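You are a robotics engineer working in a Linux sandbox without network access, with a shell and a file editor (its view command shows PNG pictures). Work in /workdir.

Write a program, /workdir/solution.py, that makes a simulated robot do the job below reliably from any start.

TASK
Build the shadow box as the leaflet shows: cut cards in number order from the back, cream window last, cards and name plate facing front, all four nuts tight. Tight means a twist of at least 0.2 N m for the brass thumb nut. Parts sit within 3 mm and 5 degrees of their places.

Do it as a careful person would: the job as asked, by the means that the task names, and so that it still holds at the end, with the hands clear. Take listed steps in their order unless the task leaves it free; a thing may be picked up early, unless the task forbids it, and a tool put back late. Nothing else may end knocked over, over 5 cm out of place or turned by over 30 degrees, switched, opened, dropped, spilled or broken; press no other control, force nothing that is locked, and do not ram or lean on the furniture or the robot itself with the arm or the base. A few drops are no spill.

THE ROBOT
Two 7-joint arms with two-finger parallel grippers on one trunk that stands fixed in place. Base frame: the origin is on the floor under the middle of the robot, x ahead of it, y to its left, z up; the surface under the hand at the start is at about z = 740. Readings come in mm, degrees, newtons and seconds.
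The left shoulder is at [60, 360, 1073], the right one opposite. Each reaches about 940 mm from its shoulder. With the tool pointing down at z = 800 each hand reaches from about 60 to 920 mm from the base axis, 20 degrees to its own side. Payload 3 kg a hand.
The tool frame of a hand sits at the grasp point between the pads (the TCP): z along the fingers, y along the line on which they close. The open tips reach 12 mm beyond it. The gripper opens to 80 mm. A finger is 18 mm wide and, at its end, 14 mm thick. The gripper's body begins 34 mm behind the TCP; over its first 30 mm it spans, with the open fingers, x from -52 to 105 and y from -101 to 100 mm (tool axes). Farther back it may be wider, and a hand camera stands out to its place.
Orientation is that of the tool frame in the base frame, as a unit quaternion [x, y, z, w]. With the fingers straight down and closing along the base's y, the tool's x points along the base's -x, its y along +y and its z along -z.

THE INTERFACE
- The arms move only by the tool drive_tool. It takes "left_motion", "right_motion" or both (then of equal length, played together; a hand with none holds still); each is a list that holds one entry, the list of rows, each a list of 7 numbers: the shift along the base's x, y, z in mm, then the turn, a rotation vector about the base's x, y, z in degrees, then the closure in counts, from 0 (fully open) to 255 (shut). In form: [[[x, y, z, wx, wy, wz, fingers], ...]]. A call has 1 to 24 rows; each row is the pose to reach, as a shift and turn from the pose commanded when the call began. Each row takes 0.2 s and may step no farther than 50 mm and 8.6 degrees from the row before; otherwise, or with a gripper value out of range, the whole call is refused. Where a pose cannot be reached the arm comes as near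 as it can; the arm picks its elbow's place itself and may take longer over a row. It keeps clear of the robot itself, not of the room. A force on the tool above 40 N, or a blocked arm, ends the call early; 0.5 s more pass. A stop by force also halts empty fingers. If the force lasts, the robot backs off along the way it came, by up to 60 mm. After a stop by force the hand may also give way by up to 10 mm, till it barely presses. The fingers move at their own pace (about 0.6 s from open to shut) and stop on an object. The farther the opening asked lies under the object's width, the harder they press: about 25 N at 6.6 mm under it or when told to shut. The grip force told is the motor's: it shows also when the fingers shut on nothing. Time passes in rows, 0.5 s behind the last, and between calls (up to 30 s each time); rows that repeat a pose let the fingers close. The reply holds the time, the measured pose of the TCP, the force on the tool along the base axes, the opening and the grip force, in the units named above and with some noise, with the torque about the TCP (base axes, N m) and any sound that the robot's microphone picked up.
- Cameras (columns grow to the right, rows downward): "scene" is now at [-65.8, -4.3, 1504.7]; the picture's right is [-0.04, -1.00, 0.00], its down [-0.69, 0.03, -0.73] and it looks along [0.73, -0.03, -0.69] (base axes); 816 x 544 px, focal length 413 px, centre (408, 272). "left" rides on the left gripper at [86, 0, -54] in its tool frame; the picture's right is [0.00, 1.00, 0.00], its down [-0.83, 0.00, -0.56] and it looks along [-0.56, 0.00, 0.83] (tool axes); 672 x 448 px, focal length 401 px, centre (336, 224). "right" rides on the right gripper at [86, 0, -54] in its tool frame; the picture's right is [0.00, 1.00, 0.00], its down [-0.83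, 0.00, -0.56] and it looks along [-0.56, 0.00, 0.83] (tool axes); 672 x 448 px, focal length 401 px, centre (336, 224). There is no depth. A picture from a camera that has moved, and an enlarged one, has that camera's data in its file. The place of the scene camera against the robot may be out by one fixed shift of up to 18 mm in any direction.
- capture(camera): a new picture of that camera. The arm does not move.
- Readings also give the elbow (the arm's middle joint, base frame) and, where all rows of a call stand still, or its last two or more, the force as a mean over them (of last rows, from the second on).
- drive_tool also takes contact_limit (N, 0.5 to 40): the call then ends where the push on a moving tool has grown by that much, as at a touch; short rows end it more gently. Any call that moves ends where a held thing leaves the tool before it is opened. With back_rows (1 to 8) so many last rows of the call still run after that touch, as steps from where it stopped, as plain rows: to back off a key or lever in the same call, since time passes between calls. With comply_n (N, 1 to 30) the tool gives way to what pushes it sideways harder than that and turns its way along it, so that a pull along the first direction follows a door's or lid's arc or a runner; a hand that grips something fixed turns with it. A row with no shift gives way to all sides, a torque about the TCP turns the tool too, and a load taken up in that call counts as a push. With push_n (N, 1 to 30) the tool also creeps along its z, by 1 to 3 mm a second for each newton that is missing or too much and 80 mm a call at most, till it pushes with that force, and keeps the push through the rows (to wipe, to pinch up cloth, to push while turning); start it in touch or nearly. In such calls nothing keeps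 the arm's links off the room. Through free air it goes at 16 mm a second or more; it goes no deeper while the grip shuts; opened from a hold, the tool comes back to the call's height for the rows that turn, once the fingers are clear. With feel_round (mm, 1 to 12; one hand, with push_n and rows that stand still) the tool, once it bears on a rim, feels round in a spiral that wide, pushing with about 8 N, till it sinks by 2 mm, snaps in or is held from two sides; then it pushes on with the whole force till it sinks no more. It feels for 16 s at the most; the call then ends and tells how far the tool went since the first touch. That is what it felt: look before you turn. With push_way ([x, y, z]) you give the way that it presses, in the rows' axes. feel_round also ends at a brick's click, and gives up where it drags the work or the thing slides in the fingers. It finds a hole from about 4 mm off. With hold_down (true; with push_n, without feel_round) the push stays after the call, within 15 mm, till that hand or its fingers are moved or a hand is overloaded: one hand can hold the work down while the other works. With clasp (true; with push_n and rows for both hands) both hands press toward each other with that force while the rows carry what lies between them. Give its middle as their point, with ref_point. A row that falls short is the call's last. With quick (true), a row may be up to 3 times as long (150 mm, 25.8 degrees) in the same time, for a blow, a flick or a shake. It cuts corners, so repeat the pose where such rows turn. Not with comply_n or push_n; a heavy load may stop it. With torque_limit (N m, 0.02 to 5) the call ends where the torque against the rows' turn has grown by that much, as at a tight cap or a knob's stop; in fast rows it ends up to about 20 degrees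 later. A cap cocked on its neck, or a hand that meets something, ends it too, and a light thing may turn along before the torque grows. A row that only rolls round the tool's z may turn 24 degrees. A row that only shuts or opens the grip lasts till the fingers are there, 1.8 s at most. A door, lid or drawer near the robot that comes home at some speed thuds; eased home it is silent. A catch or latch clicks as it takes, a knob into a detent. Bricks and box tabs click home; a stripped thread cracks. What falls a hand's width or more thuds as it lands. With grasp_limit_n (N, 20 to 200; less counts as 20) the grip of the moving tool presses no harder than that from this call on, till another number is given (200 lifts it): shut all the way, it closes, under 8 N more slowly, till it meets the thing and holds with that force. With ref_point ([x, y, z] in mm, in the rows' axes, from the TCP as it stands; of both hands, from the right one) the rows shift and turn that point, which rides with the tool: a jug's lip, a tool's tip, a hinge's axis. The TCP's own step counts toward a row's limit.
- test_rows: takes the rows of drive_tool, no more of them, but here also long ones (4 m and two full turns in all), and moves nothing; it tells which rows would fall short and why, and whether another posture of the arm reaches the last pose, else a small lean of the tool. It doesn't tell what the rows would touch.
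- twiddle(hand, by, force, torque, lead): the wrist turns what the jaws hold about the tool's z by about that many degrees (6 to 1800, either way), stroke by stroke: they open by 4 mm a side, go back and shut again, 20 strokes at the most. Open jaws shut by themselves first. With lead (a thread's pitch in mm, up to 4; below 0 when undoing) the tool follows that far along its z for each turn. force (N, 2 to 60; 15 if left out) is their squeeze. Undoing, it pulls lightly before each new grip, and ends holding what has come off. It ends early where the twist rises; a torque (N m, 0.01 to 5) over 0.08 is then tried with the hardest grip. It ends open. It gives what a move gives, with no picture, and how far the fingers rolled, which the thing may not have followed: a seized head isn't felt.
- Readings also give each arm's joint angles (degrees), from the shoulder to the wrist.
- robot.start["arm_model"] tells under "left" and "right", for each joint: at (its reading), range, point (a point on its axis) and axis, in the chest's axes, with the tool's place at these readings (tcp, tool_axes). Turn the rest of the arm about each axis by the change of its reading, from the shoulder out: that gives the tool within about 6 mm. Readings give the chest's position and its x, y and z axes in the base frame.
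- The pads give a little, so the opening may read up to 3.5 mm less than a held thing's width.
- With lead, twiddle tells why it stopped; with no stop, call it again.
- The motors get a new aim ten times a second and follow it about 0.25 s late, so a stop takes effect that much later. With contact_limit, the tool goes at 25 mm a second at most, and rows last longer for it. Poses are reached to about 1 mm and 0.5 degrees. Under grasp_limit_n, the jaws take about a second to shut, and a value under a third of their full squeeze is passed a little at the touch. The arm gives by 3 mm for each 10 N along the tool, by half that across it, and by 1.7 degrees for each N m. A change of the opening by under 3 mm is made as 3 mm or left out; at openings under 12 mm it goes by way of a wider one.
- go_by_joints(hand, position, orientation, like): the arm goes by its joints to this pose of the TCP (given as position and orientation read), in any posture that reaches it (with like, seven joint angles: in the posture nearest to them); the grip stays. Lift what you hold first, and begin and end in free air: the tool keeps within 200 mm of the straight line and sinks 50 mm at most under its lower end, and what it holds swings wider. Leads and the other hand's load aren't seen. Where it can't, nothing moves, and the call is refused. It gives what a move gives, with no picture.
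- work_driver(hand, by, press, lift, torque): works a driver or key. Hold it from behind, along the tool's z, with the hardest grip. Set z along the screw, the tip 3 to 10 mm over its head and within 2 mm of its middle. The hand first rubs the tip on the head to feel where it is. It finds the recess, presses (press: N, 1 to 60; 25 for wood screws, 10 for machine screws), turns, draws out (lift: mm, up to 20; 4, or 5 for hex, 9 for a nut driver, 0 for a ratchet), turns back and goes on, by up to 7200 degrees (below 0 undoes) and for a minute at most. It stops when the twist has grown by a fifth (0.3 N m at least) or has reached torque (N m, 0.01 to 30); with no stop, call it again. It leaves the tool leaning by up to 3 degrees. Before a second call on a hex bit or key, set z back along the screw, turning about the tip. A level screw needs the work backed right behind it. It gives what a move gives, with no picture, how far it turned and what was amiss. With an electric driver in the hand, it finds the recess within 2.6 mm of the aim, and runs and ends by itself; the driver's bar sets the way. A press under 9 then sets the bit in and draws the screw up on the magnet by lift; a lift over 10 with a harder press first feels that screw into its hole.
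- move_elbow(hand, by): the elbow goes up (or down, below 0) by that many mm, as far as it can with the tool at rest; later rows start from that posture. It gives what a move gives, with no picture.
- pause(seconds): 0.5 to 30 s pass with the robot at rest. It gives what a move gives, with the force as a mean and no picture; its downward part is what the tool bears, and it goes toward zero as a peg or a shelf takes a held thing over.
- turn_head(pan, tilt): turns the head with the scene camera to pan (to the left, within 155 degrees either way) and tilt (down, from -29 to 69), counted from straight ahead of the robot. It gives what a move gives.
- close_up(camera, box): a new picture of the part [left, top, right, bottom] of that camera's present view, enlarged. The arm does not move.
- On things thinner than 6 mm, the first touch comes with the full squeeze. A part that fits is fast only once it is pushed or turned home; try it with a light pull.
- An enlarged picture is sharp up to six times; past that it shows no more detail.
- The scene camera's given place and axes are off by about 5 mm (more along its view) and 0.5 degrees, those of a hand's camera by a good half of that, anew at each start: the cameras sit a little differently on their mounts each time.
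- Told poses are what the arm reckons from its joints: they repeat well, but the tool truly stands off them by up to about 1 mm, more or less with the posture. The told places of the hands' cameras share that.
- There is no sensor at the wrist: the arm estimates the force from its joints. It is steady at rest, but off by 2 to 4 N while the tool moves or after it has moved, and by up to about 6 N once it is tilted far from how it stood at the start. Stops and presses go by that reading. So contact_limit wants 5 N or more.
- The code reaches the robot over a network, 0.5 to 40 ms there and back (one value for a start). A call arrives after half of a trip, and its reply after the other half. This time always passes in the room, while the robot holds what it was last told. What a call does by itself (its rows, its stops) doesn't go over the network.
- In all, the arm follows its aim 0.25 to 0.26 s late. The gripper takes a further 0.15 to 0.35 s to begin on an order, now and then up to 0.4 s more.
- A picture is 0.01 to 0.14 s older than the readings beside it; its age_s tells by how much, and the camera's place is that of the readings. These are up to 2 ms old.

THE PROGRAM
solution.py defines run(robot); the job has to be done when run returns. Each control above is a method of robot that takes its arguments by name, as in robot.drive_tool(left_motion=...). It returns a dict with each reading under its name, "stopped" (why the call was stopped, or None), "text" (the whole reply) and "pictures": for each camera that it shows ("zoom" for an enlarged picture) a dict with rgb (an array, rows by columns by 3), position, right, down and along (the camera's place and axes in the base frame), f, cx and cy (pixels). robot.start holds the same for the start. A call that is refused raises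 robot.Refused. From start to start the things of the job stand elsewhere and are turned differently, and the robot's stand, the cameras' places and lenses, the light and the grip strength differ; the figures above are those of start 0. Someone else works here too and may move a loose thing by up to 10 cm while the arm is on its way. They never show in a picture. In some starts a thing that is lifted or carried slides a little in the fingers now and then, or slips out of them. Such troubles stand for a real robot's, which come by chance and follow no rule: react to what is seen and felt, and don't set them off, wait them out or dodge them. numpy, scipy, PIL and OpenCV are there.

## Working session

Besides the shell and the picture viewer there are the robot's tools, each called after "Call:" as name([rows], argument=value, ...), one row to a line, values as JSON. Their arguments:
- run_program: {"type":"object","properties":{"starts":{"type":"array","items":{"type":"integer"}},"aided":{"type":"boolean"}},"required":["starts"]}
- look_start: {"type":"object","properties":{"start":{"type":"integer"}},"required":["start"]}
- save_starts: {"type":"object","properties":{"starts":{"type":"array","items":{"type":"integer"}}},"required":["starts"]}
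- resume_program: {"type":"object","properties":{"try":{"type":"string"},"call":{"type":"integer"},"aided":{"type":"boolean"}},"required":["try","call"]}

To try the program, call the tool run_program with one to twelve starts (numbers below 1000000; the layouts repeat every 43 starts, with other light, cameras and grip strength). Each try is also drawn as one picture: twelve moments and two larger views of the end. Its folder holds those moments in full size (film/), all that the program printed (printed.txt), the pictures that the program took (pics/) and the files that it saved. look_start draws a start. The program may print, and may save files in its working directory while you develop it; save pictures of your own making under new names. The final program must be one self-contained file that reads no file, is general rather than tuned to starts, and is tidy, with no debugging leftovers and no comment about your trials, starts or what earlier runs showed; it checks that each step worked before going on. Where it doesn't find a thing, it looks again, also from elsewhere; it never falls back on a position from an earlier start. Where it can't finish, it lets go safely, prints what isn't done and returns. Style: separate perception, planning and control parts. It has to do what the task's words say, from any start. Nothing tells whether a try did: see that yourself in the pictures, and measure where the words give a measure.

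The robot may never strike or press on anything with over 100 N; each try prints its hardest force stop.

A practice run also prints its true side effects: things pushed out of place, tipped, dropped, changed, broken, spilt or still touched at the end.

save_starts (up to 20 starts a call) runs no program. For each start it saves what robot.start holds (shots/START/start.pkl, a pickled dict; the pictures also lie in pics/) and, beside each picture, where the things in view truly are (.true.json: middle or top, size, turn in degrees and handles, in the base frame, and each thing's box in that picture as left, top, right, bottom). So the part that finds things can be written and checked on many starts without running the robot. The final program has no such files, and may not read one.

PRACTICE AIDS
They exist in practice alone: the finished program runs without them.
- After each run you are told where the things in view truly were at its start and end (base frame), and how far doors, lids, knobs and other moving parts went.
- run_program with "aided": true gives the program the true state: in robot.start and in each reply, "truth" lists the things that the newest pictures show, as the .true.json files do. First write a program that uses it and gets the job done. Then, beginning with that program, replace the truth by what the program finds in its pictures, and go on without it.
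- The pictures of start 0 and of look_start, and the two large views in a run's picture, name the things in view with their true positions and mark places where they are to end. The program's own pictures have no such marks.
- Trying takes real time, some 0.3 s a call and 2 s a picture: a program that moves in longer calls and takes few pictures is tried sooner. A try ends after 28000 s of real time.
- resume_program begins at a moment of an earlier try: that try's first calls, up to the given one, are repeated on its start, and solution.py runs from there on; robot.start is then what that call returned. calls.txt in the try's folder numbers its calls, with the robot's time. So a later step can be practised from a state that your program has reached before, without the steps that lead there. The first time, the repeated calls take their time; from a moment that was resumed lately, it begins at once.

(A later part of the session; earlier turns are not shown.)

Call:
run_program(starts=[838933,266005,342737,207899,253175,203511])

```text
start 838933: the program ran to its end; ended at 1576 s after 629 calls; force stops 0; side effects: none; picture: runs/063_start838933/film.png
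truly, at the start (base frame, mm): shadow box base middle [760.0, -84.0, 814.0], turned -89.0 degrees; grooved side middle [765.0, 72.0, 808.0], turned 90.0 degrees; grooved side middle [765.0, -469.0, 814.0], turned -90.0 degrees; blue cut card middle [837.0, 187.0, 807.0], turned -90.0 degrees; yellow cut card middle [672.0, 187.0, 807.0], turned -90.0 degrees; purple cut card middle [767.0, 187.0, 807.0], turned -90.0 degrees; teal cut card middle [885.0, 187.0, 807.0], turned -90.0 degrees; beige cut card middle [720.0, 187.0, 807.0], turned -90.0 degrees; brown cut card middle [814.0, 187.0, 807.0], turned -90.0 degrees; red cut card middle [649.0, 187.0, 807.0], turned -90.0 degrees; white cut card middle [743.0, 187.0, 807.0], turned -90.0 degrees; pink cut card middle [861.0, 187.0, 807.0], turned -90.0 degrees; green cut card middle [696.0, 187.0, 808.0], turned -90.0 degrees; cream window card middle [790.0, 187.0, 808.0], turned -90.0 degrees; clear top plate middle [813.0, -338.0, 784.0], turned -90.0 degrees; brass name plate middle [660.0, -338.0, 769.0], turned -90.0 degrees
truly, at the end (base frame, mm): shadow box base middle [487.0, -91.0, 814.0], turned -91.0 degrees; grooved side middle [496.0, -7.0, 818.0], turned 90.0 degrees; grooved side middle [494.0, -175.0, 818.0], turned -90.0 degrees; blue cut card middle [550.0, -92.0, 817.0], turned -90.0 degrees; yellow cut card middle [539.0, -92.0, 817.0], turned -90.0 degrees; purple cut card middle [528.0, -92.0, 817.0], turned -91.0 degrees; teal cut card middle [517.0, -92.0, 817.0], turned -91.0 degrees; beige cut card middle [506.0, -92.0, 817.0], turned -91.0 degrees; brown cut card middle [495.0, -92.0, 817.0], turned -90.0 degrees; red cut card middle [484.0, -91.0, 817.0], turned -90.0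 degrees; white cut card middle [473.0, -91.0, 817.0], turned -91.0 degrees; pink cut card middle [462.0, -91.0, 817.0], turned -91.0 degrees; green cut card middle [451.0, -91.0, 817.0], turned -91.0 degrees; cream window card middle [440.0, -91.0, 817.0], turned -90.0 degrees; clear top plate middle [495.0, -91.0, 888.0], turned -91.0 degrees; brass name plate middle [411.0, -90.0, 766.0], turned -90.0 degrees
0610_scene'] 0.85 [492.88 -90.96  -0.58] moved [-1.92 -0.31  0.08] 0.7s
[615 t=1550] track base () ['0614_scene', '0615_right'] 0.85 [493.72 -91.93  -0.64] moved [ 0.85 -0.96 -0.06] 1.0s
[615 t=1550] measure ['0614_scene', '0615_right'] sway [ 0.2  -0.11 -0.23] [0.59 0.25 0.2 ]
       nut 4 0.92 [ 0.27  0.16  0.02 -0.13  0.03 -0.01]
       base 0.98 [-0.08  0.17  0.    0.    0.    0.05]
       left side 0.94 [-0.1   0.19  0.03  0.02  0.03  0.03]
       right side 0.88 [-0.03 -0.18  0.03 -0.01  0.03  0.04]
[615 t=1550] MARK install18
[615 t=1550] ===== return_rack
[616 t=1550] track rack (9, 3) ['0616_scene'] 0.96 [699.99 183.88  -2.11] moved [-0.2  -0.22 -0.1 ] 0.1s
[618 t=1558] POSTURE drive_tool left [5.6, 8.4, 11.0, 142.2, -51.2, 9.7, 63.2] [184.0, 332.0, 1374.0] [549.7, 167.6, 907.3]
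[619 t=1558] track rack () ['0619_left'] 0.96 [699.7  184.25  -2.  ] moved [-0.3   0.36  0.11] 0.1s
[620 t=1561] POSTURE drive_tool left [16.8, 28.1, -2.9, 128.9, -96.7, 3.9, 108.2] [273.1, 300.0, 1312.9] [550.2, 167.2, 791.5]
[621 t=1562] POSTURE drive_tool left [11.5, 32.1, 2.8, 126.0, -105.2, 6.6, 115.3] [292.0, 308.0, 1296.9] [550.5, 167.1, 766.4]
[621 t=1562] feel limit 10 left -0.6 force [ 1.2  1.  -1.3] at [550.5 167.1 766.4]
[622 t=1568] POSTURE drive_tool left [9.2, 37.6, 3.8, 118.2, -82.6, 7.1, 92.5] [313.9, 313.2, 1272.9] [618.0, 163.2, 766.2]
[623 t=1568] POSTURE drive_tool left [8.8, 37.8, 4.1, 117.9, -81.6, 7.2, 91.3] [315.1, 313.9, 1272.1] [621.5, 164.0, 766.9]
[624 t=1569] POSTURE drive_tool left [9.5, 37.5, 3.6, 118.1, -82.9, 7.1, 93.2] [313.0, 313.1, 1273.1] [618.9, 163.6, 766.8]
[627 t=1575] track rack (9, 3) ['0627_scene'] 0.95 [766.66 182.59  -0.24] moved [ 2.25 -2.87 -0.01] 0.3s
[627 t=1575] MARK return_rack
[627 t=1575] ===== inspect
[628 t=1575] track base (9, 3) ['0628_scene'] 0.87 [493.12 -91.21  -0.58] moved [-0.53  0.53  0.02] 0.6s
[629 t=1575] measure ['0629_scene'] sway [ 0.07  0.17 -0.43]
       base 0.89 [-0.01  0.12  0.    0.    0.   -0.02]
       left side 0.89 [-0.31  0.19  0.15  0.02  0.02  0.02]
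       right side 0.94 [ 0.42 -0.3   0.37 -0.01  0.05  0.03]
       name plate 0.99 [ 0.2  -0.04  0.11 -0.03  0.02  0.  ]
       top plate 0.85 [ 0.51  0.11  0.02 -0.04 -0.06 -0.19]
       nut 1 0.93 [-0.14  0.05 -0.03 -0.01 -0.03  0.  ]
       nut 2 0.9 [-0.07  0.08 -0.02 -0.01 -0.02 -0.  ]
       nut 3 0.9 [-0.16  0.02 -0.06 -0.   -0.03 -0.  ]
       nut 4 0.91 [-0.13  0.07 -0.09  0.02 -0.01  0.  ]
[629 t=1575] MARK inspect
[629 t=1575] BUILT

start 266005: the program ran to its end; ended at 1525 s after 607 calls; force stops 0; side effects: none; picture: runs/063_start266005/film.png
truly, at the start (base frame, mm): shadow box base middle [665.0, -193.0, 814.0], turned -85.0 degrees; grooved side middle [665.0, -28.0, 808.0], turned 90.0 degrees; grooved side middle [665.0, -569.0, 814.0], turned -90.0 degrees; blue cut card middle [737.0, 87.0, 807.0], turned -90.0 degrees; yellow cut card middle [572.0, 87.0, 807.0], turned -90.0 degrees; purple cut card middle [667.0, 87.0, 807.0], turned -90.0 degrees; teal cut card middle [785.0, 87.0, 807.0], turned -90.0 degrees; beige cut card middle [620.0, 87.0, 807.0], turned -90.0 degrees; brown cut card middle [714.0, 87.0, 807.0], turned -90.0 degrees; red cut card middle [549.0, 87.0, 807.0], turned -90.0 degrees; white cut card middle [643.0, 87.0, 807.0], turned -90.0 degrees; pink cut card middle [761.0, 87.0, 807.0], turned -90.0 degrees; green cut card middle [596.0, 87.0, 808.0], turned -90.0 degrees; cream window card middle [690.0, 87.0, 808.0], turned -90.0 degrees; clear top plate middle [713.0, -438.0, 784.0], turned -90.0 degrees; brass name plate middle [560.0, -438.0, 769.0], turned -90.0 degrees
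truly, at the end (base frame, mm): shadow box base middle [479.0, -190.0, 814.0], turned -93.0 degrees; grooved side middle [490.0, -107.0, 818.0], turned 87.0 degrees; grooved side middle [483.0, -275.0, 818.0], turned -92.0 degrees; blue cut card middle [542.0, -193.0, 817.0], turned -92.0 degrees; yellow cut card middle [531.0, -192.0, 817.0], turned -92.0 degrees; purple cut card middle [520.0, -192.0, 817.0], turned -92.0 degrees; teal cut card middle [509.0, -192.0, 817.0], turned -92.0 degrees; beige cut card middle [497.0, -192.0, 817.0], turned -93.0 degrees; brown cut card middle [487.0, -191.0, 817.0], turned -92.0 degrees; red cut card middle [475.0, -191.0, 817.0], turned -92.0 degrees; white cut card middle [464.0, -190.0, 817.0], turned -93.0 degrees; pink cut card middle [453.0, -190.0, 817.0], turned -93.0 degrees; green cut card middle [442.0, -190.0, 817.0], turned -93.0 degrees; cream window card middle [431.0, -189.0, 817.0], turned -93.0 degrees; clear top plate middle [487.0, -191.0, 888.0], turned -93.0 degrees; brass name plate middle [403.0, -187.0, 766.0], turned -92.0 degrees
at64(1599.7388187961133), 38) (900.0, None) force [ 0.8 -0.6  0.8] at [ 421.9 -274.5  893.7] roll 118.5
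[570 t=1428] POSTURE drive_tool right [-50.2, -23.8, 70.6, 158.7, 40.7, 36.9, 117.6] [54.2, -230.7, 1373.1] [421.8, -274.7, 894.8]
[571 t=1466] STOPPED twiddle the twist at the wrist rose to the torque asked for [379.8, 499.9, 1000.2] [421.2, -274.4, 893.7]
[571 t=1466] twiddle ['fingers rolled: 327.0', 'strokes: 4', 'stopped: the twist at the wrist rose to the torque asked for']
[571 t=1466] twiddle (np.float64(699.7388187961133), 38) (327.0, 'the twist at the wrist rose to the torque asked for') force [ 1.   1.1 -0.3] at [ 421.2 -274.4  893.7] roll 55.2
[576 t=1475] cinch at [ 421.1 -274.1  894. ] roll 89.1
[580 t=1483] cinch at [ 421.2 -274.7  893.2] roll 92.0
[584 t=1490] cinch at [ 421.3 -274.2  893.7] roll 91.9
[588 t=1498] cinch at [ 421.1 -274.7  893.2] roll 92.6
[592 t=1506] cinch at [ 421.2 -274.4  893.3] roll 92.3
[596 t=1514] cinch at [ 421.5 -274.7  893.4] roll 92.5
[598 t=1516] track base (12, 5) ['0598_scene'] 0.81 [ 486.95 -191.17   -2.48] moved [ 0.14 -1.69 -0.44] 0.7s
[603 t=1520] track base () ['0602_scene', '0603_right'] 0.82 [ 487.08 -190.86   -2.49] moved [ 0.12  0.32 -0.01] 0.9s
[603 t=1520] measure ['0602_scene', '0603_right'] sway [ 0.11 -0.04 -0.01] [-0.48  0.03  0.35]
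       nut 4 0.95 [-0.08  0.21  0.09 -0.11 -0.07  0.  ]
       base 0.88 [-0.06  0.16  0.    0.    0.    0.  ]
       left side 0.99 [-0.41  0.02 -0.26  0.01 -0.11 -0.19]
       right side 0.86 [ 0.25 -0.13  0.08  0.   -0.03 -0.01]
[603 t=1520] MARK install18
[603 t=1520] ===== return_rack
[604 t=1520] track rack (9, 3) ['0604_scene'] 0.99 [667.16  86.71   0.01] moved [ 0.04 -0.28  0.02] 0.1s
[604 t=1520] MARK return_rack
[604 t=1520] ===== inspect
[606 t=1524] track base (9, 3) ['0606_scene'] 0.88 [ 487.04 -191.11   -2.44] moved [ 0.03 -0.41  0.05] 0.6s
[607 t=1524] measure ['0607_scene'] sway [ 0.18 -0.13 -0.19]
       base 0.95 [-0.07  0.23  0.    0.    0.   -0.07]
       left side 0.91 [0.31 0.38 0.03 0.06 0.08 0.07]
       right side 0.95 [-0.04 -0.26  0.05 -0.02  0.04 -0.05]
       name plate 0.96 [ 0.12 -0.13  0.08 -0.03  0.01  0.12]
       top plate 0.91 [ 0.58 -0.13 -0.18  0.09 -0.11  0.01]
       nut 1 0.97 [ 0.13  0.13  0.07  0.02 -0.02 -0.  ]
       nut 2 0.89 [-0.05  0.13 -0.05 -0.    0.   -0.  ]
       nut 3 0.96 [-0.03  0.09 -0.06 -0.03  0.02  0.  ]
       nut 4 0.96 [ 0.01  0.26 -0.09  0.    0.01  0.  ]
[607 t=1524] MARK inspect
[607 t=1524] BUILT

start 342737: the program ran to its end; ended at 1233 s after 536 calls; force stops 0; side effects: none; picture: runs/063_start342737/film.png
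truly, at the start (base frame, mm): shadow box base middle [627.0, -109.0, 814.0], turned 0.0 degrees; grooved side middle [665.0, 72.0, 808.0], turned 90.0 degrees; grooved side middle [665.0, -469.0, 814.0], turned -90.0 degrees; blue cut card middle [737.0, 187.0, 807.0], turned -90.0 degrees; yellow cut card middle [572.0, 187.0, 807.0], turned -90.0 degrees; purple cut card middle [667.0, 187.0, 807.0], turned -90.0 degrees; teal cut card middle [785.0, 187.0, 807.0], turned -90.0 degrees; beige cut card middle [620.0, 187.0, 807.0], turned -90.0 degrees; brown cut card middle [714.0, 187.0, 807.0], turned -90.0 degrees; red cut card middle [549.0, 187.0, 807.0], turned -90.0 degrees; white cut card middle [643.0, 187.0, 807.0], turned -90.0 degrees; pink cut card middle [761.0, 187.0, 807.0], turned -90.0 degrees; green cut card middle [596.0, 187.0, 808.0], turned -90.0 degrees; cream window card middle [690.0, 187.0, 808.0], turned -90.0 degrees; clear top plate middle [713.0, -338.0, 784.0], turned -90.0 degrees; brass name plate middle [560.0, -338.0, 769.0], turned -90.0 degrees
truly, at the end (base frame, mm): shadow box base middle [479.0, -89.0, 814.0], turned -91.0 degrees; grooved side middle [489.0, -6.0, 818.0], turned 89.0 degrees; grooved side middle [486.0, -173.0, 818.0], turned -91.0 degrees; blue cut card middle [542.0, -90.0, 817.0], turned -91.0 degrees; yellow cut card middle [531.0, -91.0, 817.0], turned -91.0 degrees; purple cut card middle [520.0, -91.0, 817.0], turned -91.0 degrees; teal cut card middle [509.0, -90.0, 817.0], turned -91.0 degrees; beige cut card middle [498.0, -90.0, 817.0], turned -91.0 degrees; brown cut card middle [487.0, -90.0, 817.0], turned -91.0 degrees; red cut card middle [477.0, -90.0, 817.0], turned -91.0 degrees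; white cut card middle [466.0, -90.0, 817.0], turned -91.0 degrees; pink cut card middle [455.0, -90.0, 817.0], turned -91.0 degrees; green cut card middle [444.0, -89.0, 817.0], turned -91.0 degrees; cream window card middle [433.0, -89.0, 817.0], turned -91.0 degrees; clear top plate middle [488.0, -90.0, 888.0], turned -91.0 degrees; brass name plate middle [403.0, -88.0, 766.0], turned -91.0 degrees
 0.8s
Trying again: the nut 2 does not get tight.
[489 t=1104] SETBACK the nut 2 does not get tight
[495 t=1108] track base () ['0494_scene', '0495_right'] 0.75 [487.14 -89.17  -0.33] moved [ 0.29 -0.31 -0.04] 1.0s
[495 t=1108] measure ['0494_scene', '0495_right'] sway [0.1  0.13 0.08] [ 0.27 -0.11  0.16]
       nut 2 0.84 [ 0.65  0.23 -0.2   0.01  0.08  0.01]
       base 0.94 [ 0.23 -0.05  0.    0.    0.    0.01]
[497 t=1113] feel limit 8 left 0.4 force [-2.   1.9  1.4] at [ 549.3 -176.6  890.9]
[499 t=1115] grip [(24.8, 34.2)]
[500 t=1143] twiddle ['fingers rolled: 400.0', 'strokes: 4']
[500 t=1143] twiddle (400, 38) (400.0, None) force [-1.4  0.  -2. ] at [ 548.9 -176.9  891.1] roll -11.9
[503 t=1145] track base (12, 5) ['0503_scene'] 0.88 [487.23 -88.92  -0.43] moved [ 0.47  0.4  -0.12] 0.7s
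Trying again: the nut 2 does not get tight.
[503 t=1145] SETBACK the nut 2 does not get tight
[509 t=1149] track base () ['0508_scene', '0509_right'] 0.79 [487.22 -89.58  -0.48] moved [-0.   -0.66 -0.05] 0.9s
[509 t=1149] measure ['0508_scene', '0509_right'] sway [0.09 0.09 0.08] [-0.01  0.06  0.16]
       nut 2 0.82 [-0.05 -0.12  0.22  0.01 -0.01  0.01]
       base 0.92 [0.02 0.25 0.   0.   0.   0.02]
[511 t=1154] feel limit 8 left 0.4 force [-2.1  0.1  0. ] at [ 548.1 -176.7  891.1]
[513 t=1156] grip [(24.6, 33.6)]
[514 t=1184] twiddle ['fingers rolled: 400.0', 'strokes: 4']
[514 t=1184] twiddle (400, 38) (400.0, None) force [-1.4  0.3  0.1] at [ 547.1 -176.4  891. ] roll -11.6
[517 t=1186] track base (12, 5) ['0517_scene'] 0.85 [487.08 -89.16  -0.87] moved [ 0.33  0.17 -0.41] 0.7s
Trying again: the nut 2 does not get tight.
[517 t=1186] SETBACK the nut 2 does not get tight
[523 t=1190] track base () ['0522_scene', '0523_right'] 0.77 [487.11 -89.32  -0.95] moved [ 0.03 -0.16 -0.09] 0.9s
[523 t=1190] measure ['0522_scene', '0523_right'] sway [0.18 0.05 0.11] [-0.08 -0.15 -0.04]
       nut 2 0.81 [-0.3   0.74 -0.02 -0.09  0.01  0.01]
       base 0.94 [-0.38 -0.31  0.    0.    0.    0.04]
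[525 t=1194] feel limit 8 left 0.2 force [-1.4 -0.3  1.5] at [ 547.6 -177.4  890.9]
[527 t=1196] grip [(24.7, 34.0)]
[528 t=1225] twiddle ['fingers rolled: 400.0', 'strokes: 4']
[528 t=1225] twiddle (400, 38) (400.0, None) force [ 0.2  1.9 -1.9] at [ 547.3 -177.6  891.2] roll -11.5
[531 t=1227] track base (12, 5) ['0531_scene'] 0.85 [487.14 -89.12  -0.85] moved [0.51 0.82 0.07] 0.6s
[531 t=1227] GAVE UP the nut 2 does not get tight
[532 t=1227] SETBACK the nut 2 does not get tight

start 207899: the program ran to its end; ended at 1468 s after 560 calls; force stops 0; side effects: none; picture: runs/063_start207899/film.png
truly, at the start (base frame, mm): shadow box base middle [720.0, 21.0, 814.0], turned -2.0 degrees; grooved side middle [715.0, 172.0, 808.0], turned 90.0 degrees; grooved side middle [715.0, -369.0, 814.0], turned -90.0 degrees; blue cut card middle [787.0, 287.0, 807.0], turned -90.0 degrees; yellow cut card middle [622.0, 287.0, 807.0], turned -90.0 degrees; purple cut card middle [717.0, 287.0, 807.0], turned -90.0 degrees; teal cut card middle [835.0, 287.0, 807.0], turned -90.0 degrees; beige cut card middle [670.0, 287.0, 807.0], turned -90.0 degrees; brown cut card middle [764.0, 287.0, 807.0], turned -90.0 degrees; red cut card middle [599.0, 287.0, 807.0], turned -90.0 degrees; white cut card middle [693.0, 287.0, 807.0], turned -90.0 degrees; pink cut card middle [811.0, 287.0, 807.0], turned -90.0 degrees; green cut card middle [646.0, 287.0, 808.0], turned -90.0 degrees; cream window card middle [740.0, 287.0, 808.0], turned -90.0 degrees; clear top plate middle [763.0, -238.0, 784.0], turned -90.0 degrees; brass name plate middle [610.0, -238.0, 769.0], turned -90.0 degrees
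truly, at the end (base frame, mm): shadow box base middle [530.0, 9.0, 814.0], turned -91.0 degrees; grooved side middle [540.0, 94.0, 818.0], turned 89.0 degrees; grooved side middle [538.0, -75.0, 818.0], turned -91.0 degrees; blue cut card middle [593.0, 8.0, 817.0], turned -91.0 degrees; yellow cut card middle [583.0, 9.0, 817.0], turned -91.0 degrees; purple cut card middle [572.0, 10.0, 817.0], turned -91.0 degrees; teal cut card middle [561.0, 10.0, 817.0], turned -91.0 degrees; beige cut card middle [550.0, 8.0, 817.0], turned -91.0 degrees; brown cut card middle [539.0, 9.0, 817.0], turned -91.0 degrees; red cut card middle [528.0, 9.0, 817.0], turned -91.0 degrees; white cut card middle [517.0, 9.0, 817.0], turned -91.0 degrees; pink cut card middle [506.0, 9.0, 817.0], turned -91.0 degrees; green cut card middle [495.0, 9.0, 817.0], turned -91.0 degrees; cream window card middle [484.0, 9.0, 817.0], turned -91.0 degrees; clear top plate middle [538.0, 9.0, 888.0], turned -91.0 degrees; brass name plate middle [454.0, 10.0, 766.0], turned -91.0 degrees
-76.8 900.2]
[531 t=1262] grip [(25.1, 38.2)]
[532 t=1330] twiddle ['fingers rolled: 1050.0', 'strokes: 7']
[532 t=1330] twiddle (np.float64(2482.9531419793148), 38) (1050.0, None) force [-0.1 -0.5 -1. ] at [475.3 -76.4 897.4] roll 97.4
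[534 t=1396] twiddle ['fingers rolled: 900.0', 'strokes: 6']
[534 t=1396] twiddle (np.float64(1432.9531419793148), 38) (900.0, None) force [ 0.9  0.6 -1.6] at [475.  -76.5 893.6] roll 97.7
[536 t=1433] STOPPED twiddle the twist at the wrist rose to the torque asked for [380.0, 499.9, 999.8] [474.9, -77.1, 893.6]
[536 t=1433] twiddle ['fingers rolled: 209.0', 'strokes: 4', 'stopped: the twist at the wrist rose to the torque asked for']
[536 t=1433] twiddle (np.float64(532.9531419793148), 38) (209.0, 'the twist at the wrist rose to the torque asked for') force [ 1.6  0.8 -1.9] at [474.9 -77.1 893.6] roll -85.3
[541 t=1441] cinch at [475.3 -77.4 893.2] roll 88.1
[545 t=1448] cinch at [474.7 -77.1 893.1] roll 91.7
[549 t=1456] cinch at [475.  -77.5 893.5] roll 91.6
[551 t=1458] track base (12, 5) ['0551_scene'] 0.81 [537.12   8.83  -0.8 ] moved [-1.2  -0.88 -0.27] 0.7s
[556 t=1462] track base () ['0555_scene', '0556_right'] 0.77 [537.71   8.12  -0.84] moved [ 0.6  -0.71 -0.04] 1.1s
[556 t=1462] measure ['0555_scene', '0556_right'] sway [0.37 0.17 0.1 ] [ 0.38  0.3  -0.03]
       nut 4 0.91 [ 0.34  0.4  -0.09 -0.03 -0.08 -0.01]
       base 0.93 [0.04 0.16 0.   0.   0.   0.02]
       left side 0.98 [ 0.61  0.39  0.01 -0.02 -0.14  0.1 ]
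       right side 0.94 [-0.11 -0.12  0.16 -0.   -0.06 -0.02]
[556 t=1462] MARK install18
[556 t=1462] ===== return_rack
[557 t=1462] track rack (9, 3) ['0557_scene'] 0.97 [717.41 286.54  -0.09] moved [-0.43 -0.63 -0.01] 0.1s
[557 t=1462] MARK return_rack
[557 t=1462] ===== inspect
[559 t=1467] track base (9, 3) ['0559_scene'] 0.82 [537.53   8.96  -0.84] moved [-0.24  0.68 -0.03] 0.7s
[560 t=1467] measure ['0560_scene'] sway [ 0.22  0.18 -0.83]
       base 0.91 [ 0.01  0.08  0.    0.    0.   -0.  ]
       left side 0.94 [-0.06  0.11  0.1  -0.01 -0.02 -0.07]
       right side 0.92 [ 0.09 -0.07  0.15 -0.06  0.06 -0.02]
       name plate 1.0 [-0.14  0.46  0.   -0.03  0.01  0.17]
       top plate 0.87 [ 1.32  0.12 -0.79  0.   -0.13  0.06]
       nut 1 0.99 [ 0.12 -0.06  0.1   0.   -0.    0.  ]
       nut 2 0.94 [ 0.01  0.04  0.06 -0.03 -0.03 -0.  ]
       nut 3 0.96 [-0.11  0.1  -0.06 -0.04 -0.02 -0.  ]
       nut 4 0.97 [ 0.03 -0.13 -0.02  0.01 -0.01  0.  ]
[560 t=1467] MARK inspect
[560 t=1467] BUILT

start 253175: the program ran to its end; ended at 535 s after 344 calls; force stops 0; side effects: none; picture: runs/063_start253175/film.png
truly, at the start (base frame, mm): shadow box base middle [670.0, -108.0, 814.0], turned 167.0 degrees; grooved side middle [715.0, 72.0, 808.0], turned 90.0 degrees; grooved side middle [715.0, -469.0, 814.0], turned -90.0 degrees; blue cut card middle [787.0, 187.0, 807.0], turned -90.0 degrees; yellow cut card middle [622.0, 187.0, 807.0], turned -90.0 degrees; purple cut card middle [717.0, 187.0, 807.0], turned -90.0 degrees; teal cut card middle [835.0, 187.0, 807.0], turned -90.0 degrees; beige cut card middle [670.0, 187.0, 807.0], turned -90.0 degrees; brown cut card middle [764.0, 187.0, 807.0], turned -90.0 degrees; red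 cut card middle [599.0, 187.0, 807.0], turned -90.0 degrees; white cut card middle [693.0, 187.0, 807.0], turned -90.0 degrees; pink cut card middle [811.0, 187.0, 807.0], turned -90.0 degrees; green cut card middle [646.0, 187.0, 808.0], turned -90.0 degrees; cream window card middle [740.0, 187.0, 808.0], turned -90.0 degrees; clear top plate middle [763.0, -338.0, 784.0], turned -90.0 degrees; brass name plate middle [610.0, -338.0, 769.0], turned -90.0 degrees
truly, at the end (base frame, mm): shadow box base middle [530.0, -89.0, 814.0], turned -90.0 degrees; grooved side middle [538.0, -6.0, 818.0], turned 90.0 degrees; grooved side middle [538.0, -174.0, 818.0], turned -90.0 degrees; blue cut card middle [593.0, -89.0, 817.0], turned -90.0 degrees; yellow cut card middle [582.0, -90.0, 817.0], turned -90.0 degrees; purple cut card middle [571.0, -90.0, 817.0], turned -90.0 degrees; teal cut card middle [560.0, -89.0, 817.0], turned -90.0 degrees; beige cut card middle [549.0, -91.0, 817.0], turned -90.0 degrees; brown cut card middle [538.0, -90.0, 817.0], turned -90.0 degrees; red cut card middle [527.0, -90.0, 817.0], turned -90.0 degrees; white cut card middle [516.0, -89.0, 817.0], turned -90.0 degrees; pink cut card middle [505.0, -90.0, 817.0], turned -90.0 degrees; green cut card middle [538.0, 137.0, 757.0], turned -89.0 degrees; cream window card middle [725.0, 184.0, 808.0], turned -92.0 degrees; clear top plate middle [763.0, -338.0, 784.0], turned -90.0 degrees; brass name plate middle [610.0, -338.0, 769.0], turned -90.0 degrees
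300 t=472] MARK install10
[300 t=472] ===== install11 green card 10
[303 t=476] track rack () ['0302_scene', '0303_left'] 0.98 [704.8  184.26  -1.86] moved [ 0.12  0.54 -0.01] 0.1s
[303 t=476] measure ['0302_scene', '0303_left'] sway [-0.12  0.03  0.19] [ 0.24 -0.16  0.37]
       green card 10 0.97 [ 0.41 -0.03 -0.01 -0.01 -0.1  -0.04]
       rack 0.98 [ 0.26 -0.06  0.    0.    0.   -0.01]
[305 t=480] feel limit 8 left -0.0 force [0.9 0.6 1.1] at [631.9 160.4 864.4]
[308 t=482] grip [(1.2, 31.0)]
[311 t=487] STOPPED drive_tool stopped in row 4 (left hand): the held thing left the tool; the commanded pose is now the measured one [578.0, 76.0, 1024.0] [379.7, -499.9, 1000.0]
[311 t=487] drive_tool ['heard: thud', 'stopped in row 4 (left hand): the held thing left the tool; the commanded pose is now the measured one']
Trying again: stopped in row 4 (left hand): the held thing left the tool; the commanded pose is now the measured one.
[311 t=487] SETBACK stopped in row 4 (left hand): the held thing left the tool; the commanded pose is now the measured one
[328 t=514] measure ['0318_scene', '0320_left', '0322_left', '0324_left', '0326_left'] sway [ 0.06 -0.    0.7 ] [-0.1  -0.22  0.95]
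       base 0.96 [ 0.48 -0.38  0.    0.    0.    0.01]
       rack 0.95 [-0.27 -0.25  0.    0.    0.   -0.  ]
       tray 0.93 [ 0.15 -0.51  0.    0.    0.    0.02]
       cream window 0.94 [-0.24  0.06  0.52  0.    0.21  0.15]
[328 t=514] _adopt green card 10 rack [497.32 136.17 745.22  -1.27  73.62   0.04] support 0.85 best 0.00 -> 0.85
[328 t=514] _adopt green card 10 rack [501.73 136.27 746.39  -1.22  73.    -0.  ] support 0.52 best 0.85 -> 0.85
[328 t=514] _adopt green card 10 rack [506.4  136.35 747.87  -1.34  73.11  -0.07] support 0.52 best 0.85 -> 0.85
[328 t=514] _adopt green card 10 rack [494.57 136.17 744.96  -1.18  73.95  -0.01] support 0.53 best 0.85 -> 0.85
Trying again: the fingers cannot get at the green card 10.
[328 t=514] SETBACK the fingers cannot get at the green card 10
Trying again: the fingers cannot get at the green card 10.
[331 t=528] SETBACK the fingers cannot get at the green card 10
Trying again: the fingers cannot get at the green card 10.
[334 t=530] SETBACK the fingers cannot get at the green card 10
Trying again: the fingers cannot get at the green card 10.
[337 t=532] SETBACK the fingers cannot get at the green card 10
[340 t=533] GAVE UP the fingers cannot get at the green card 10
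[341 t=533] SETBACK the fingers cannot get at the green card 10

start 203511: the program ran to its end; ended at 1566 s after 595 calls; force stops 0; side effects: none; picture: runs/063_start203511/film.png
truly, at the start (base frame, mm): shadow box base middle [647.0, -138.0, 814.0], turned -79.0 degrees; grooved side middle [665.0, 22.0, 808.0], turned 90.0 degrees; grooved side middle [665.0, -519.0, 814.0], turned -90.0 degrees; blue cut card middle [737.0, 137.0, 807.0], turned -90.0 degrees; yellow cut card middle [572.0, 137.0, 807.0], turned -90.0 degrees; purple cut card middle [667.0, 137.0, 807.0], turned -90.0 degrees; teal cut card middle [785.0, 137.0, 807.0], turned -90.0 degrees; beige cut card middle [620.0, 137.0, 807.0], turned -90.0 degrees; brown cut card middle [714.0, 137.0, 807.0], turned -90.0 degrees; red cut card middle [549.0, 137.0, 807.0], turned -90.0 degrees; white cut card middle [643.0, 137.0, 807.0], turned -90.0 degrees; pink cut card middle [761.0, 137.0, 807.0], turned -90.0 degrees; green cut card middle [596.0, 137.0, 808.0], turned -90.0 degrees; cream window card middle [690.0, 137.0, 808.0], turned -90.0 degrees; clear top plate middle [713.0, -388.0, 784.0], turned -90.0 degrees; brass name plate middle [560.0, -388.0, 769.0], turned -90.0 degrees
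truly, at the end (base frame, mm): shadow box base middle [476.0, -143.0, 814.0], turned -91.0 degrees; grooved side middle [486.0, -58.0, 818.0], turned 89.0 degrees; grooved side middle [483.0, -227.0, 818.0], turned -91.0 degrees; blue cut card middle [540.0, -145.0, 817.0], turned -91.0 degrees; yellow cut card middle [528.0, -144.0, 817.0], turned -91.0 degrees; purple cut card middle [517.0, -144.0, 817.0], turned -91.0 degrees; teal cut card middle [506.0, -144.0, 817.0], turned -91.0 degrees; beige cut card middle [496.0, -143.0, 817.0], turned -91.0 degrees; brown cut card middle [484.0, -143.0, 817.0], turned -91.0 degrees; red cut card middle [474.0, -143.0, 817.0], turned -91.0 degrees; white cut card middle [462.0, -142.0, 817.0], turned -91.0 degrees; pink cut card middle [451.0, -143.0, 817.0], turned -91.0 degrees; green cut card middle [440.0, -142.0, 817.0], turned -91.0 degrees; cream window card middle [429.0, -143.0, 817.0], turned -91.0 degrees; clear top plate middle [484.0, -143.0, 888.0], turned -91.0 degrees; brass name plate middle [400.0, -142.0, 766.0], turned -91.0 degrees
68.3, 157.2, 32.7, 34.3, 117.6] [59.0, -255.1, 1382.1] [421.9, -230.0, 896.1]
[569 t=1504] twiddle ['fingers rolled: 900.0', 'strokes: 6']
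[569 t=1504] twiddle (np.float64(1351.2722308985167), 38) (900.0, None) force [-0.4  1.1  0.8] at [ 421.9 -229.4  893. ] roll 118.6
[570 t=1505] POSTURE drive_tool right [-43.5, -18.3, 68.9, 157.5, 34.0, 33.4, 117.4] [61.0, -255.0, 1382.0] [422.4, -229.7, 894.1]
[571 t=1530] STOPPED twiddle the twist at the wrist rose to the torque asked for [380.0, 500.0, 999.9] [421.7, -229.1, 893.4]
[571 t=1530] twiddle ['fingers rolled: 135.0', 'strokes: 3', 'stopped: the twist at the wrist rose to the torque asked for']
[571 t=1530] twiddle (np.float64(451.2722308985167), 38) (135.0, 'the twist at the wrist rose to the torque asked for') force [-0.3  0.6  1.5] at [ 421.7 -229.1  893.4] roll 60.0
[576 t=1539] cinch at [ 421.4 -228.8  893.5] roll 91.1
[580 t=1547] cinch at [ 421.2 -229.1  893.3] roll 91.2
[584 t=1554] cinch at [ 421.7 -229.1  893.4] roll 92.7
[586 t=1557] track base (12, 5) ['0586_scene'] 0.79 [ 485.47 -143.12   -1.19] moved [ 0.86 -0.76 -0.46] 0.8s
[591 t=1560] track base () ['0590_scene', '0591_right'] 0.84 [ 484.53 -143.23   -1.08] moved [-0.95 -0.14  0.11] 1.0s
[591 t=1560] measure ['0590_scene', '0591_right'] sway [0.21 0.11 0.16] [-0.25 -0.11  0.45]
       nut 4 0.95 [ 0.27  0.01  0.16 -0.12 -0.13 -0.02]
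       base 0.99 [ 0.55 -0.16  0.    0.    0.   -0.04]
       left side 0.98 [-0.7  -0.93 -0.63  0.06  0.65  0.03]
       right side 0.86 [-0.24  0.2   0.14  0.02 -0.02 -0.04]
[591 t=1560] MARK install18
[591 t=1560] ===== return_rack
[592 t=1560] track rack (9, 3) ['0592_scene'] 0.95 [667.47 136.67   0.08] moved [-0.5  -0.11  0.05] 0.1s
[592 t=1560] MARK return_rack
[592 t=1560] ===== inspect
[594 t=1565] track base (9, 3) ['0594_scene'] 0.79 [ 485.68 -143.1    -1.08] moved [0.6  0.31 0.04] 0.6s
[595 t=1565] measure ['0595_scene'] sway [ 0.1  -0.06  0.33]
       base 0.97 [-0.19 -0.03  0.    0.    0.   -0.05]
       left side 0.88 [ 1.52  0.56  0.21 -0.03 -0.6  -0.34]
       right side 0.94 [ 0.15 -0.13  0.13 -0.05 -0.02 -0.05]
       name plate 0.97 [-0.22 -0.35  0.02  0.02 -0.02 -0.13]
       top plate 0.8 [ 0.08 -0.01 -0.11  0.05 -0.02 -0.05]
       nut 1 0.96 [ 0.26 -0.44  0.17  0.02 -0.01  0.  ]
       nut 2 0.91 [-0.18  0.01 -0.12  0.03  0.03 -0.  ]
       nut 3 0.89 [ 0.08 -0.14  0.   -0.02  0.03  0.  ]
       nut 4 0.88 [ 0.07  0.05 -0.08  0.02  0.07  0.  ]
[595 t=1565] MARK inspect
[595 t=1565] BUILT
```

```bash
cd /workdir/runs; sed -n '/===== install15/,$p' 063_start342737/printed.txt | grep -v "POSTURE\|^       \(base\|left side\|right side\|tray\)\|track\|twiddle \[" | cut -c1-210 | head -90
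```

```text
[368 t=570] ===== install15 nut 1
[371 t=576] measure ['0370_scene', '0371_right'] sway [-0.06 -0.09 -0.29] [-0.17 -0.2   0.06]
       nut 1 0.88 [-0.42  0.26 -0.37  0.04  0.06 -0.  ]
[373 t=580] feel limit 8 left -0.2 force [-1.  -0.7 -0.9] at [ 609.6 -271.8  772.6]
[376 t=582] grip [(24.7, 33.9)]
[381 t=588] measure ['0380_scene', '0381_right'] sway [0.02 0.13 0.21] [ 0.28 -0.05  0.1 ]
       nut 1 0.97 [-0.24  0.35 -0.21  0.17  0.12  0.  ]
[383 t=591] feel limit 7 left 0.3 force [-1.2 -1.1 -1.5] at [550.6  -3.1 905. ]
[384 t=592] STOPPED drive_tool stopped in row 2 (right hand): the force on the tool changed by as much as was asked; the commanded pose now l [380.2, 499.9, 1000.4] [550.4, -2.7, 899.5]
[385 t=594] STOPPED drive_tool stopped in row 1 (right hand): the force on the tool changed by as much as was asked; the commanded pose now l [380.2, 499.9, 1000.4] [550.4, -2.7, 899.5]
[385 t=594] feel limit 5.0 left 1.8 force [-0.8 -0.3 -2.1] at [550.4  -2.7 899.5]
[387 t=595] grip [(24.7, 33.9)]
[388 t=661] twiddle (np.float64(2483.1751698660173), 38) (1050.0, None) force [ 0.4 -0.2 -3. ] at [550.7  -2.7 895.8] roll 97.6
[390 t=726] twiddle (np.float64(1433.1751698660173), 38) (940.0, None) force [-1.4 -2.3 -3.2] at [550.4  -2.3 893.7] roll 119.0
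[392 t=753] STOPPED twiddle the twist at the wrist rose to the torque asked for [380.2, 499.9, 1000.4] [549.8, -1.6, 893.8]
[392 t=753] twiddle (np.float64(493.1751698660173), 38) (135.0, 'the twist at the wrist rose to the torque asked for') force [ 0.8 -1.7 -1.6] at [549.8  -1.6 893.8] roll 61.4
[397 t=761] cinch at [549.7  -1.3 893.9] roll 89.7
[401 t=769] cinch at [549.8  -1.3 893.5] roll 91.9
[405 t=777] cinch at [549.8  -1.7 893.2] roll 91.8
[409 t=785] cinch at [549.8  -1.4 893.8] roll 92.6
[413 t=793] cinch at [549.9  -1.4 893.9] roll 92.3
[420 t=799] measure ['0419_scene', '0420_right'] sway [0.15 0.11 0.34] [ 0.51  0.03 -0.15]
       nut 1 0.97 [-0.22 -0.04  0.23 -0.18  0.03  0.  ]
[420 t=799] MARK install15
[420 t=799] ===== install16 nut 2
[423 t=803] measure ['0422_scene', '0423_right'] sway [-0.05 -0.2  -0.58] [-0.31  0.14 -0.45]
       nut 2 0.88 [-0.16  0.3  -0.4  -0.04 -0.02 -0.  ]
[425 t=807] feel limit 8 left -0.1 force [ 0.6  0.2 -2. ] at [ 609.5 -318.6  772.6]
[428 t=810] grip [(25.1, 33.7)]
[430 t=813] STOPPED drive_tool stopped in row 5 (right hand): the held thing left the tool; the commanded pose is now the measured one [380.3, 499.6, 1000.4] [608.9, -318.8, 925.4]
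[430 t=813] drive_tool ['heard: thud', 'stopped in row 5 (right hand): the held thing left the tool; the commanded pose is now the measured one']
Trying again: stopped in row 5 (right hand): the held thing left the tool; the commanded pose is now the measured one.
[430 t=813] SETBACK stopped in row 5 (right hand): the held thing left the tool; the commanded pose is now the measured one
[446 t=837] measure ['0437_scene', '0439_right', '0441_right', '0443_right', '0445_right'] sway [-0.01  0.16 -0.27] [-0.24  0.35  0.27]
       nut 2 0.23 [-0.57  0.57  0.    0.    0.    0.01]
       rack 0.86 [-1.65 -0.02  0.    0.    0.    0.17]
[446 t=837] _adopt nut 2 base [ 549.2  -176.34  883.93    1.47   -0.02   -0.12] support 0.33 best 0.23 -> 0.23
[446 t=837] _adopt nut 2 table [ 645.24 -313.27  755.65    0.      0.06   -0.  ] support 0.80 best 0.23 -> 0.80
[446 t=837] _adopt nut 2 table [ 616.42 -366.82  742.1     0.      0.      0.  ] support 0.00 best 0.80 -> 0.80
[446 t=837] _adopt nut 2 table [ 715.48 -223.35  879.18    0.03    0.01   -0.  ] support 0.40 best 0.80 -> 0.80
[449 t=851] feel limit 8 left 0.5 force [ 0.2 -0.3 -2.4] at [ 645.6 -313.3  815.7]
[451 t=851] measure ['0450_scene', '0451_right'] sway [-0.08 -0.12 -0.73] [-0.4  -0.19  0.25]
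       nut 2 0.8 [ 0.63 -0.09 -0.36  0.03 -0.04  0.  ]
[452 t=854] feel limit 8 left 0.2 force [ 0.7 -0.3 -0.3] at [ 645.7 -313.9  770. ]
[455 t=857] grip [(24.6, 34.0)]
[460 t=862] measure ['0459_scene', '0460_right'] sway [0.15 0.15 0.08] [0.33 0.1  0.17]
       nut 2 0.95 [-0.32  0.29 -0.65 -0.14  0.06 -0.  ]
[462 t=865] feel limit 7 left 0.5 force [-2.8  1.  -3.2] at [ 549.9 -176.3  905.7]
[463 t=866] feel limit 5.0 left 0.0 force [-2.9  1.  -2.1] at [ 549.7 -176.3  898.2]
[465 t=868] grip [(24.6, 34.0)]
[466 t=932] twiddle (np.float64(1893.8866500917675), 38) (1070.0, None) force [-1.  -0.9 -2.9] at [ 549.2 -176.1  896.9] roll 102.1
[468 t=993] twiddle (np.float64(823.8866500917675), 38) (824.0, None) force [-0.9 -0.9 -2.1] at [ 548.1 -175.9  894.8] roll 28.6
[470 t=1023] twiddle (400, 38) (400.0, None) force [-0.4 -1.9 -1.6] at [ 548.6 -176.3  893.6] roll 67.5
[472 t=1061] twiddle (400, 38) (400.0, None) force [ 0.5 -1.  -2.8] at [ 548.4 -176.9  894. ] roll -68.9
Trying again: the nut 2 does not get tight.
[475 t=1063] SETBACK the nut 2 does not get tight
[481 t=1067] measure ['0480_scene', '0481_right'] sway [-0.01  0.04  0.06] [-0.16  0.14  0.07]
       nut 2 0.81 [-0.4  -0.38 -6.98  0.22 -0.04  0.01]
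[483 t=1071] feel limit 8 left 0.3 force [-1.3 -0.4  1.3] at [ 549.2 -176.3  891. ]
[485 t=1073] grip [(24.8, 33.9)]
[486 t=1102] twiddle (400, 38) (400.0, None) force [ 0.  -0.4 -2.9] at [ 549.5 -176.   891.1] roll -25.6
Trying again: the nut 2 does not get tight.
[489 t=1104] SETBACK the nut 2 does not get tight
[495 t=1108] measure ['0494_scene', '0495_right'] sway [0.1  0.13 0.08] [ 0.27 -0.11  0.16]
       nut 2 0.84 [ 0.65  0.23 -0.2   0.01  0.08  0.01]
[497 t=1113] feel limit 8 left 0.4 force [-2.   1.9  1.4] at [ 549.3 -176.6  890.9]
[499 t=1115] grip [(24.8, 34.2)]
[500 t=1143] twiddle (400, 38) (400.0, None) force [-1.4  0.  -2. ] at [ 548.9 -176.9  891.1] roll -11.9
Trying again: the nut 2 does not get tight.
[503 t=1145] SETBACK the nut 2 does not get tight
[509 t=1149] measure ['0508_scene', '0509_right'] sway [0.09 0.09 0.08] [-0.01  0.06  0.16]
       nut 2 0.82 [-0.05 -0.12  0.22  0.01 -0.01  0.01]
[511 t=1154] feel limit 8 left 0.4 force [-2.1  0.1  0. ] at [ 548.1 -176.7  891.1]
[513 t=1156] grip [(24.6, 33.6)]
[514 t=1184] twiddle (400, 38) (400.0, None) force [-1.4  0.3  0.1] at [ 547.1 -176.4  891. ] roll -11.6
Trying again: the nut 2 does not get tight.
[517 t=1186] SETBACK the nut 2 does not get tight
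[523 t=1190] measure ['0522_scene', '0523_right'] sway [0.18 0.05 0.11] [-0.08 -0.15 -0.04]
       nut 2 0.81 [-0.3   0.74 -0.02 -0.09  0.01  0.01]
[525 t=1194] feel limit 8 left 0.2 force [-1.4 -0.3  1.5] at [ 547.6 -177.4  890.9]
[527 t=1196] grip [(24.7, 34.0)]
[528 t=1225] twiddle (400, 38) (400.0, None) force [ 0.2  1.9 -1.9] at [ 547.3 -177.6  891.2] roll -11.5
[531 t=1227] GAVE UP the nut 2 does not get tight
[532 t=1227] SETBACK the nut 2 does not get tight
```

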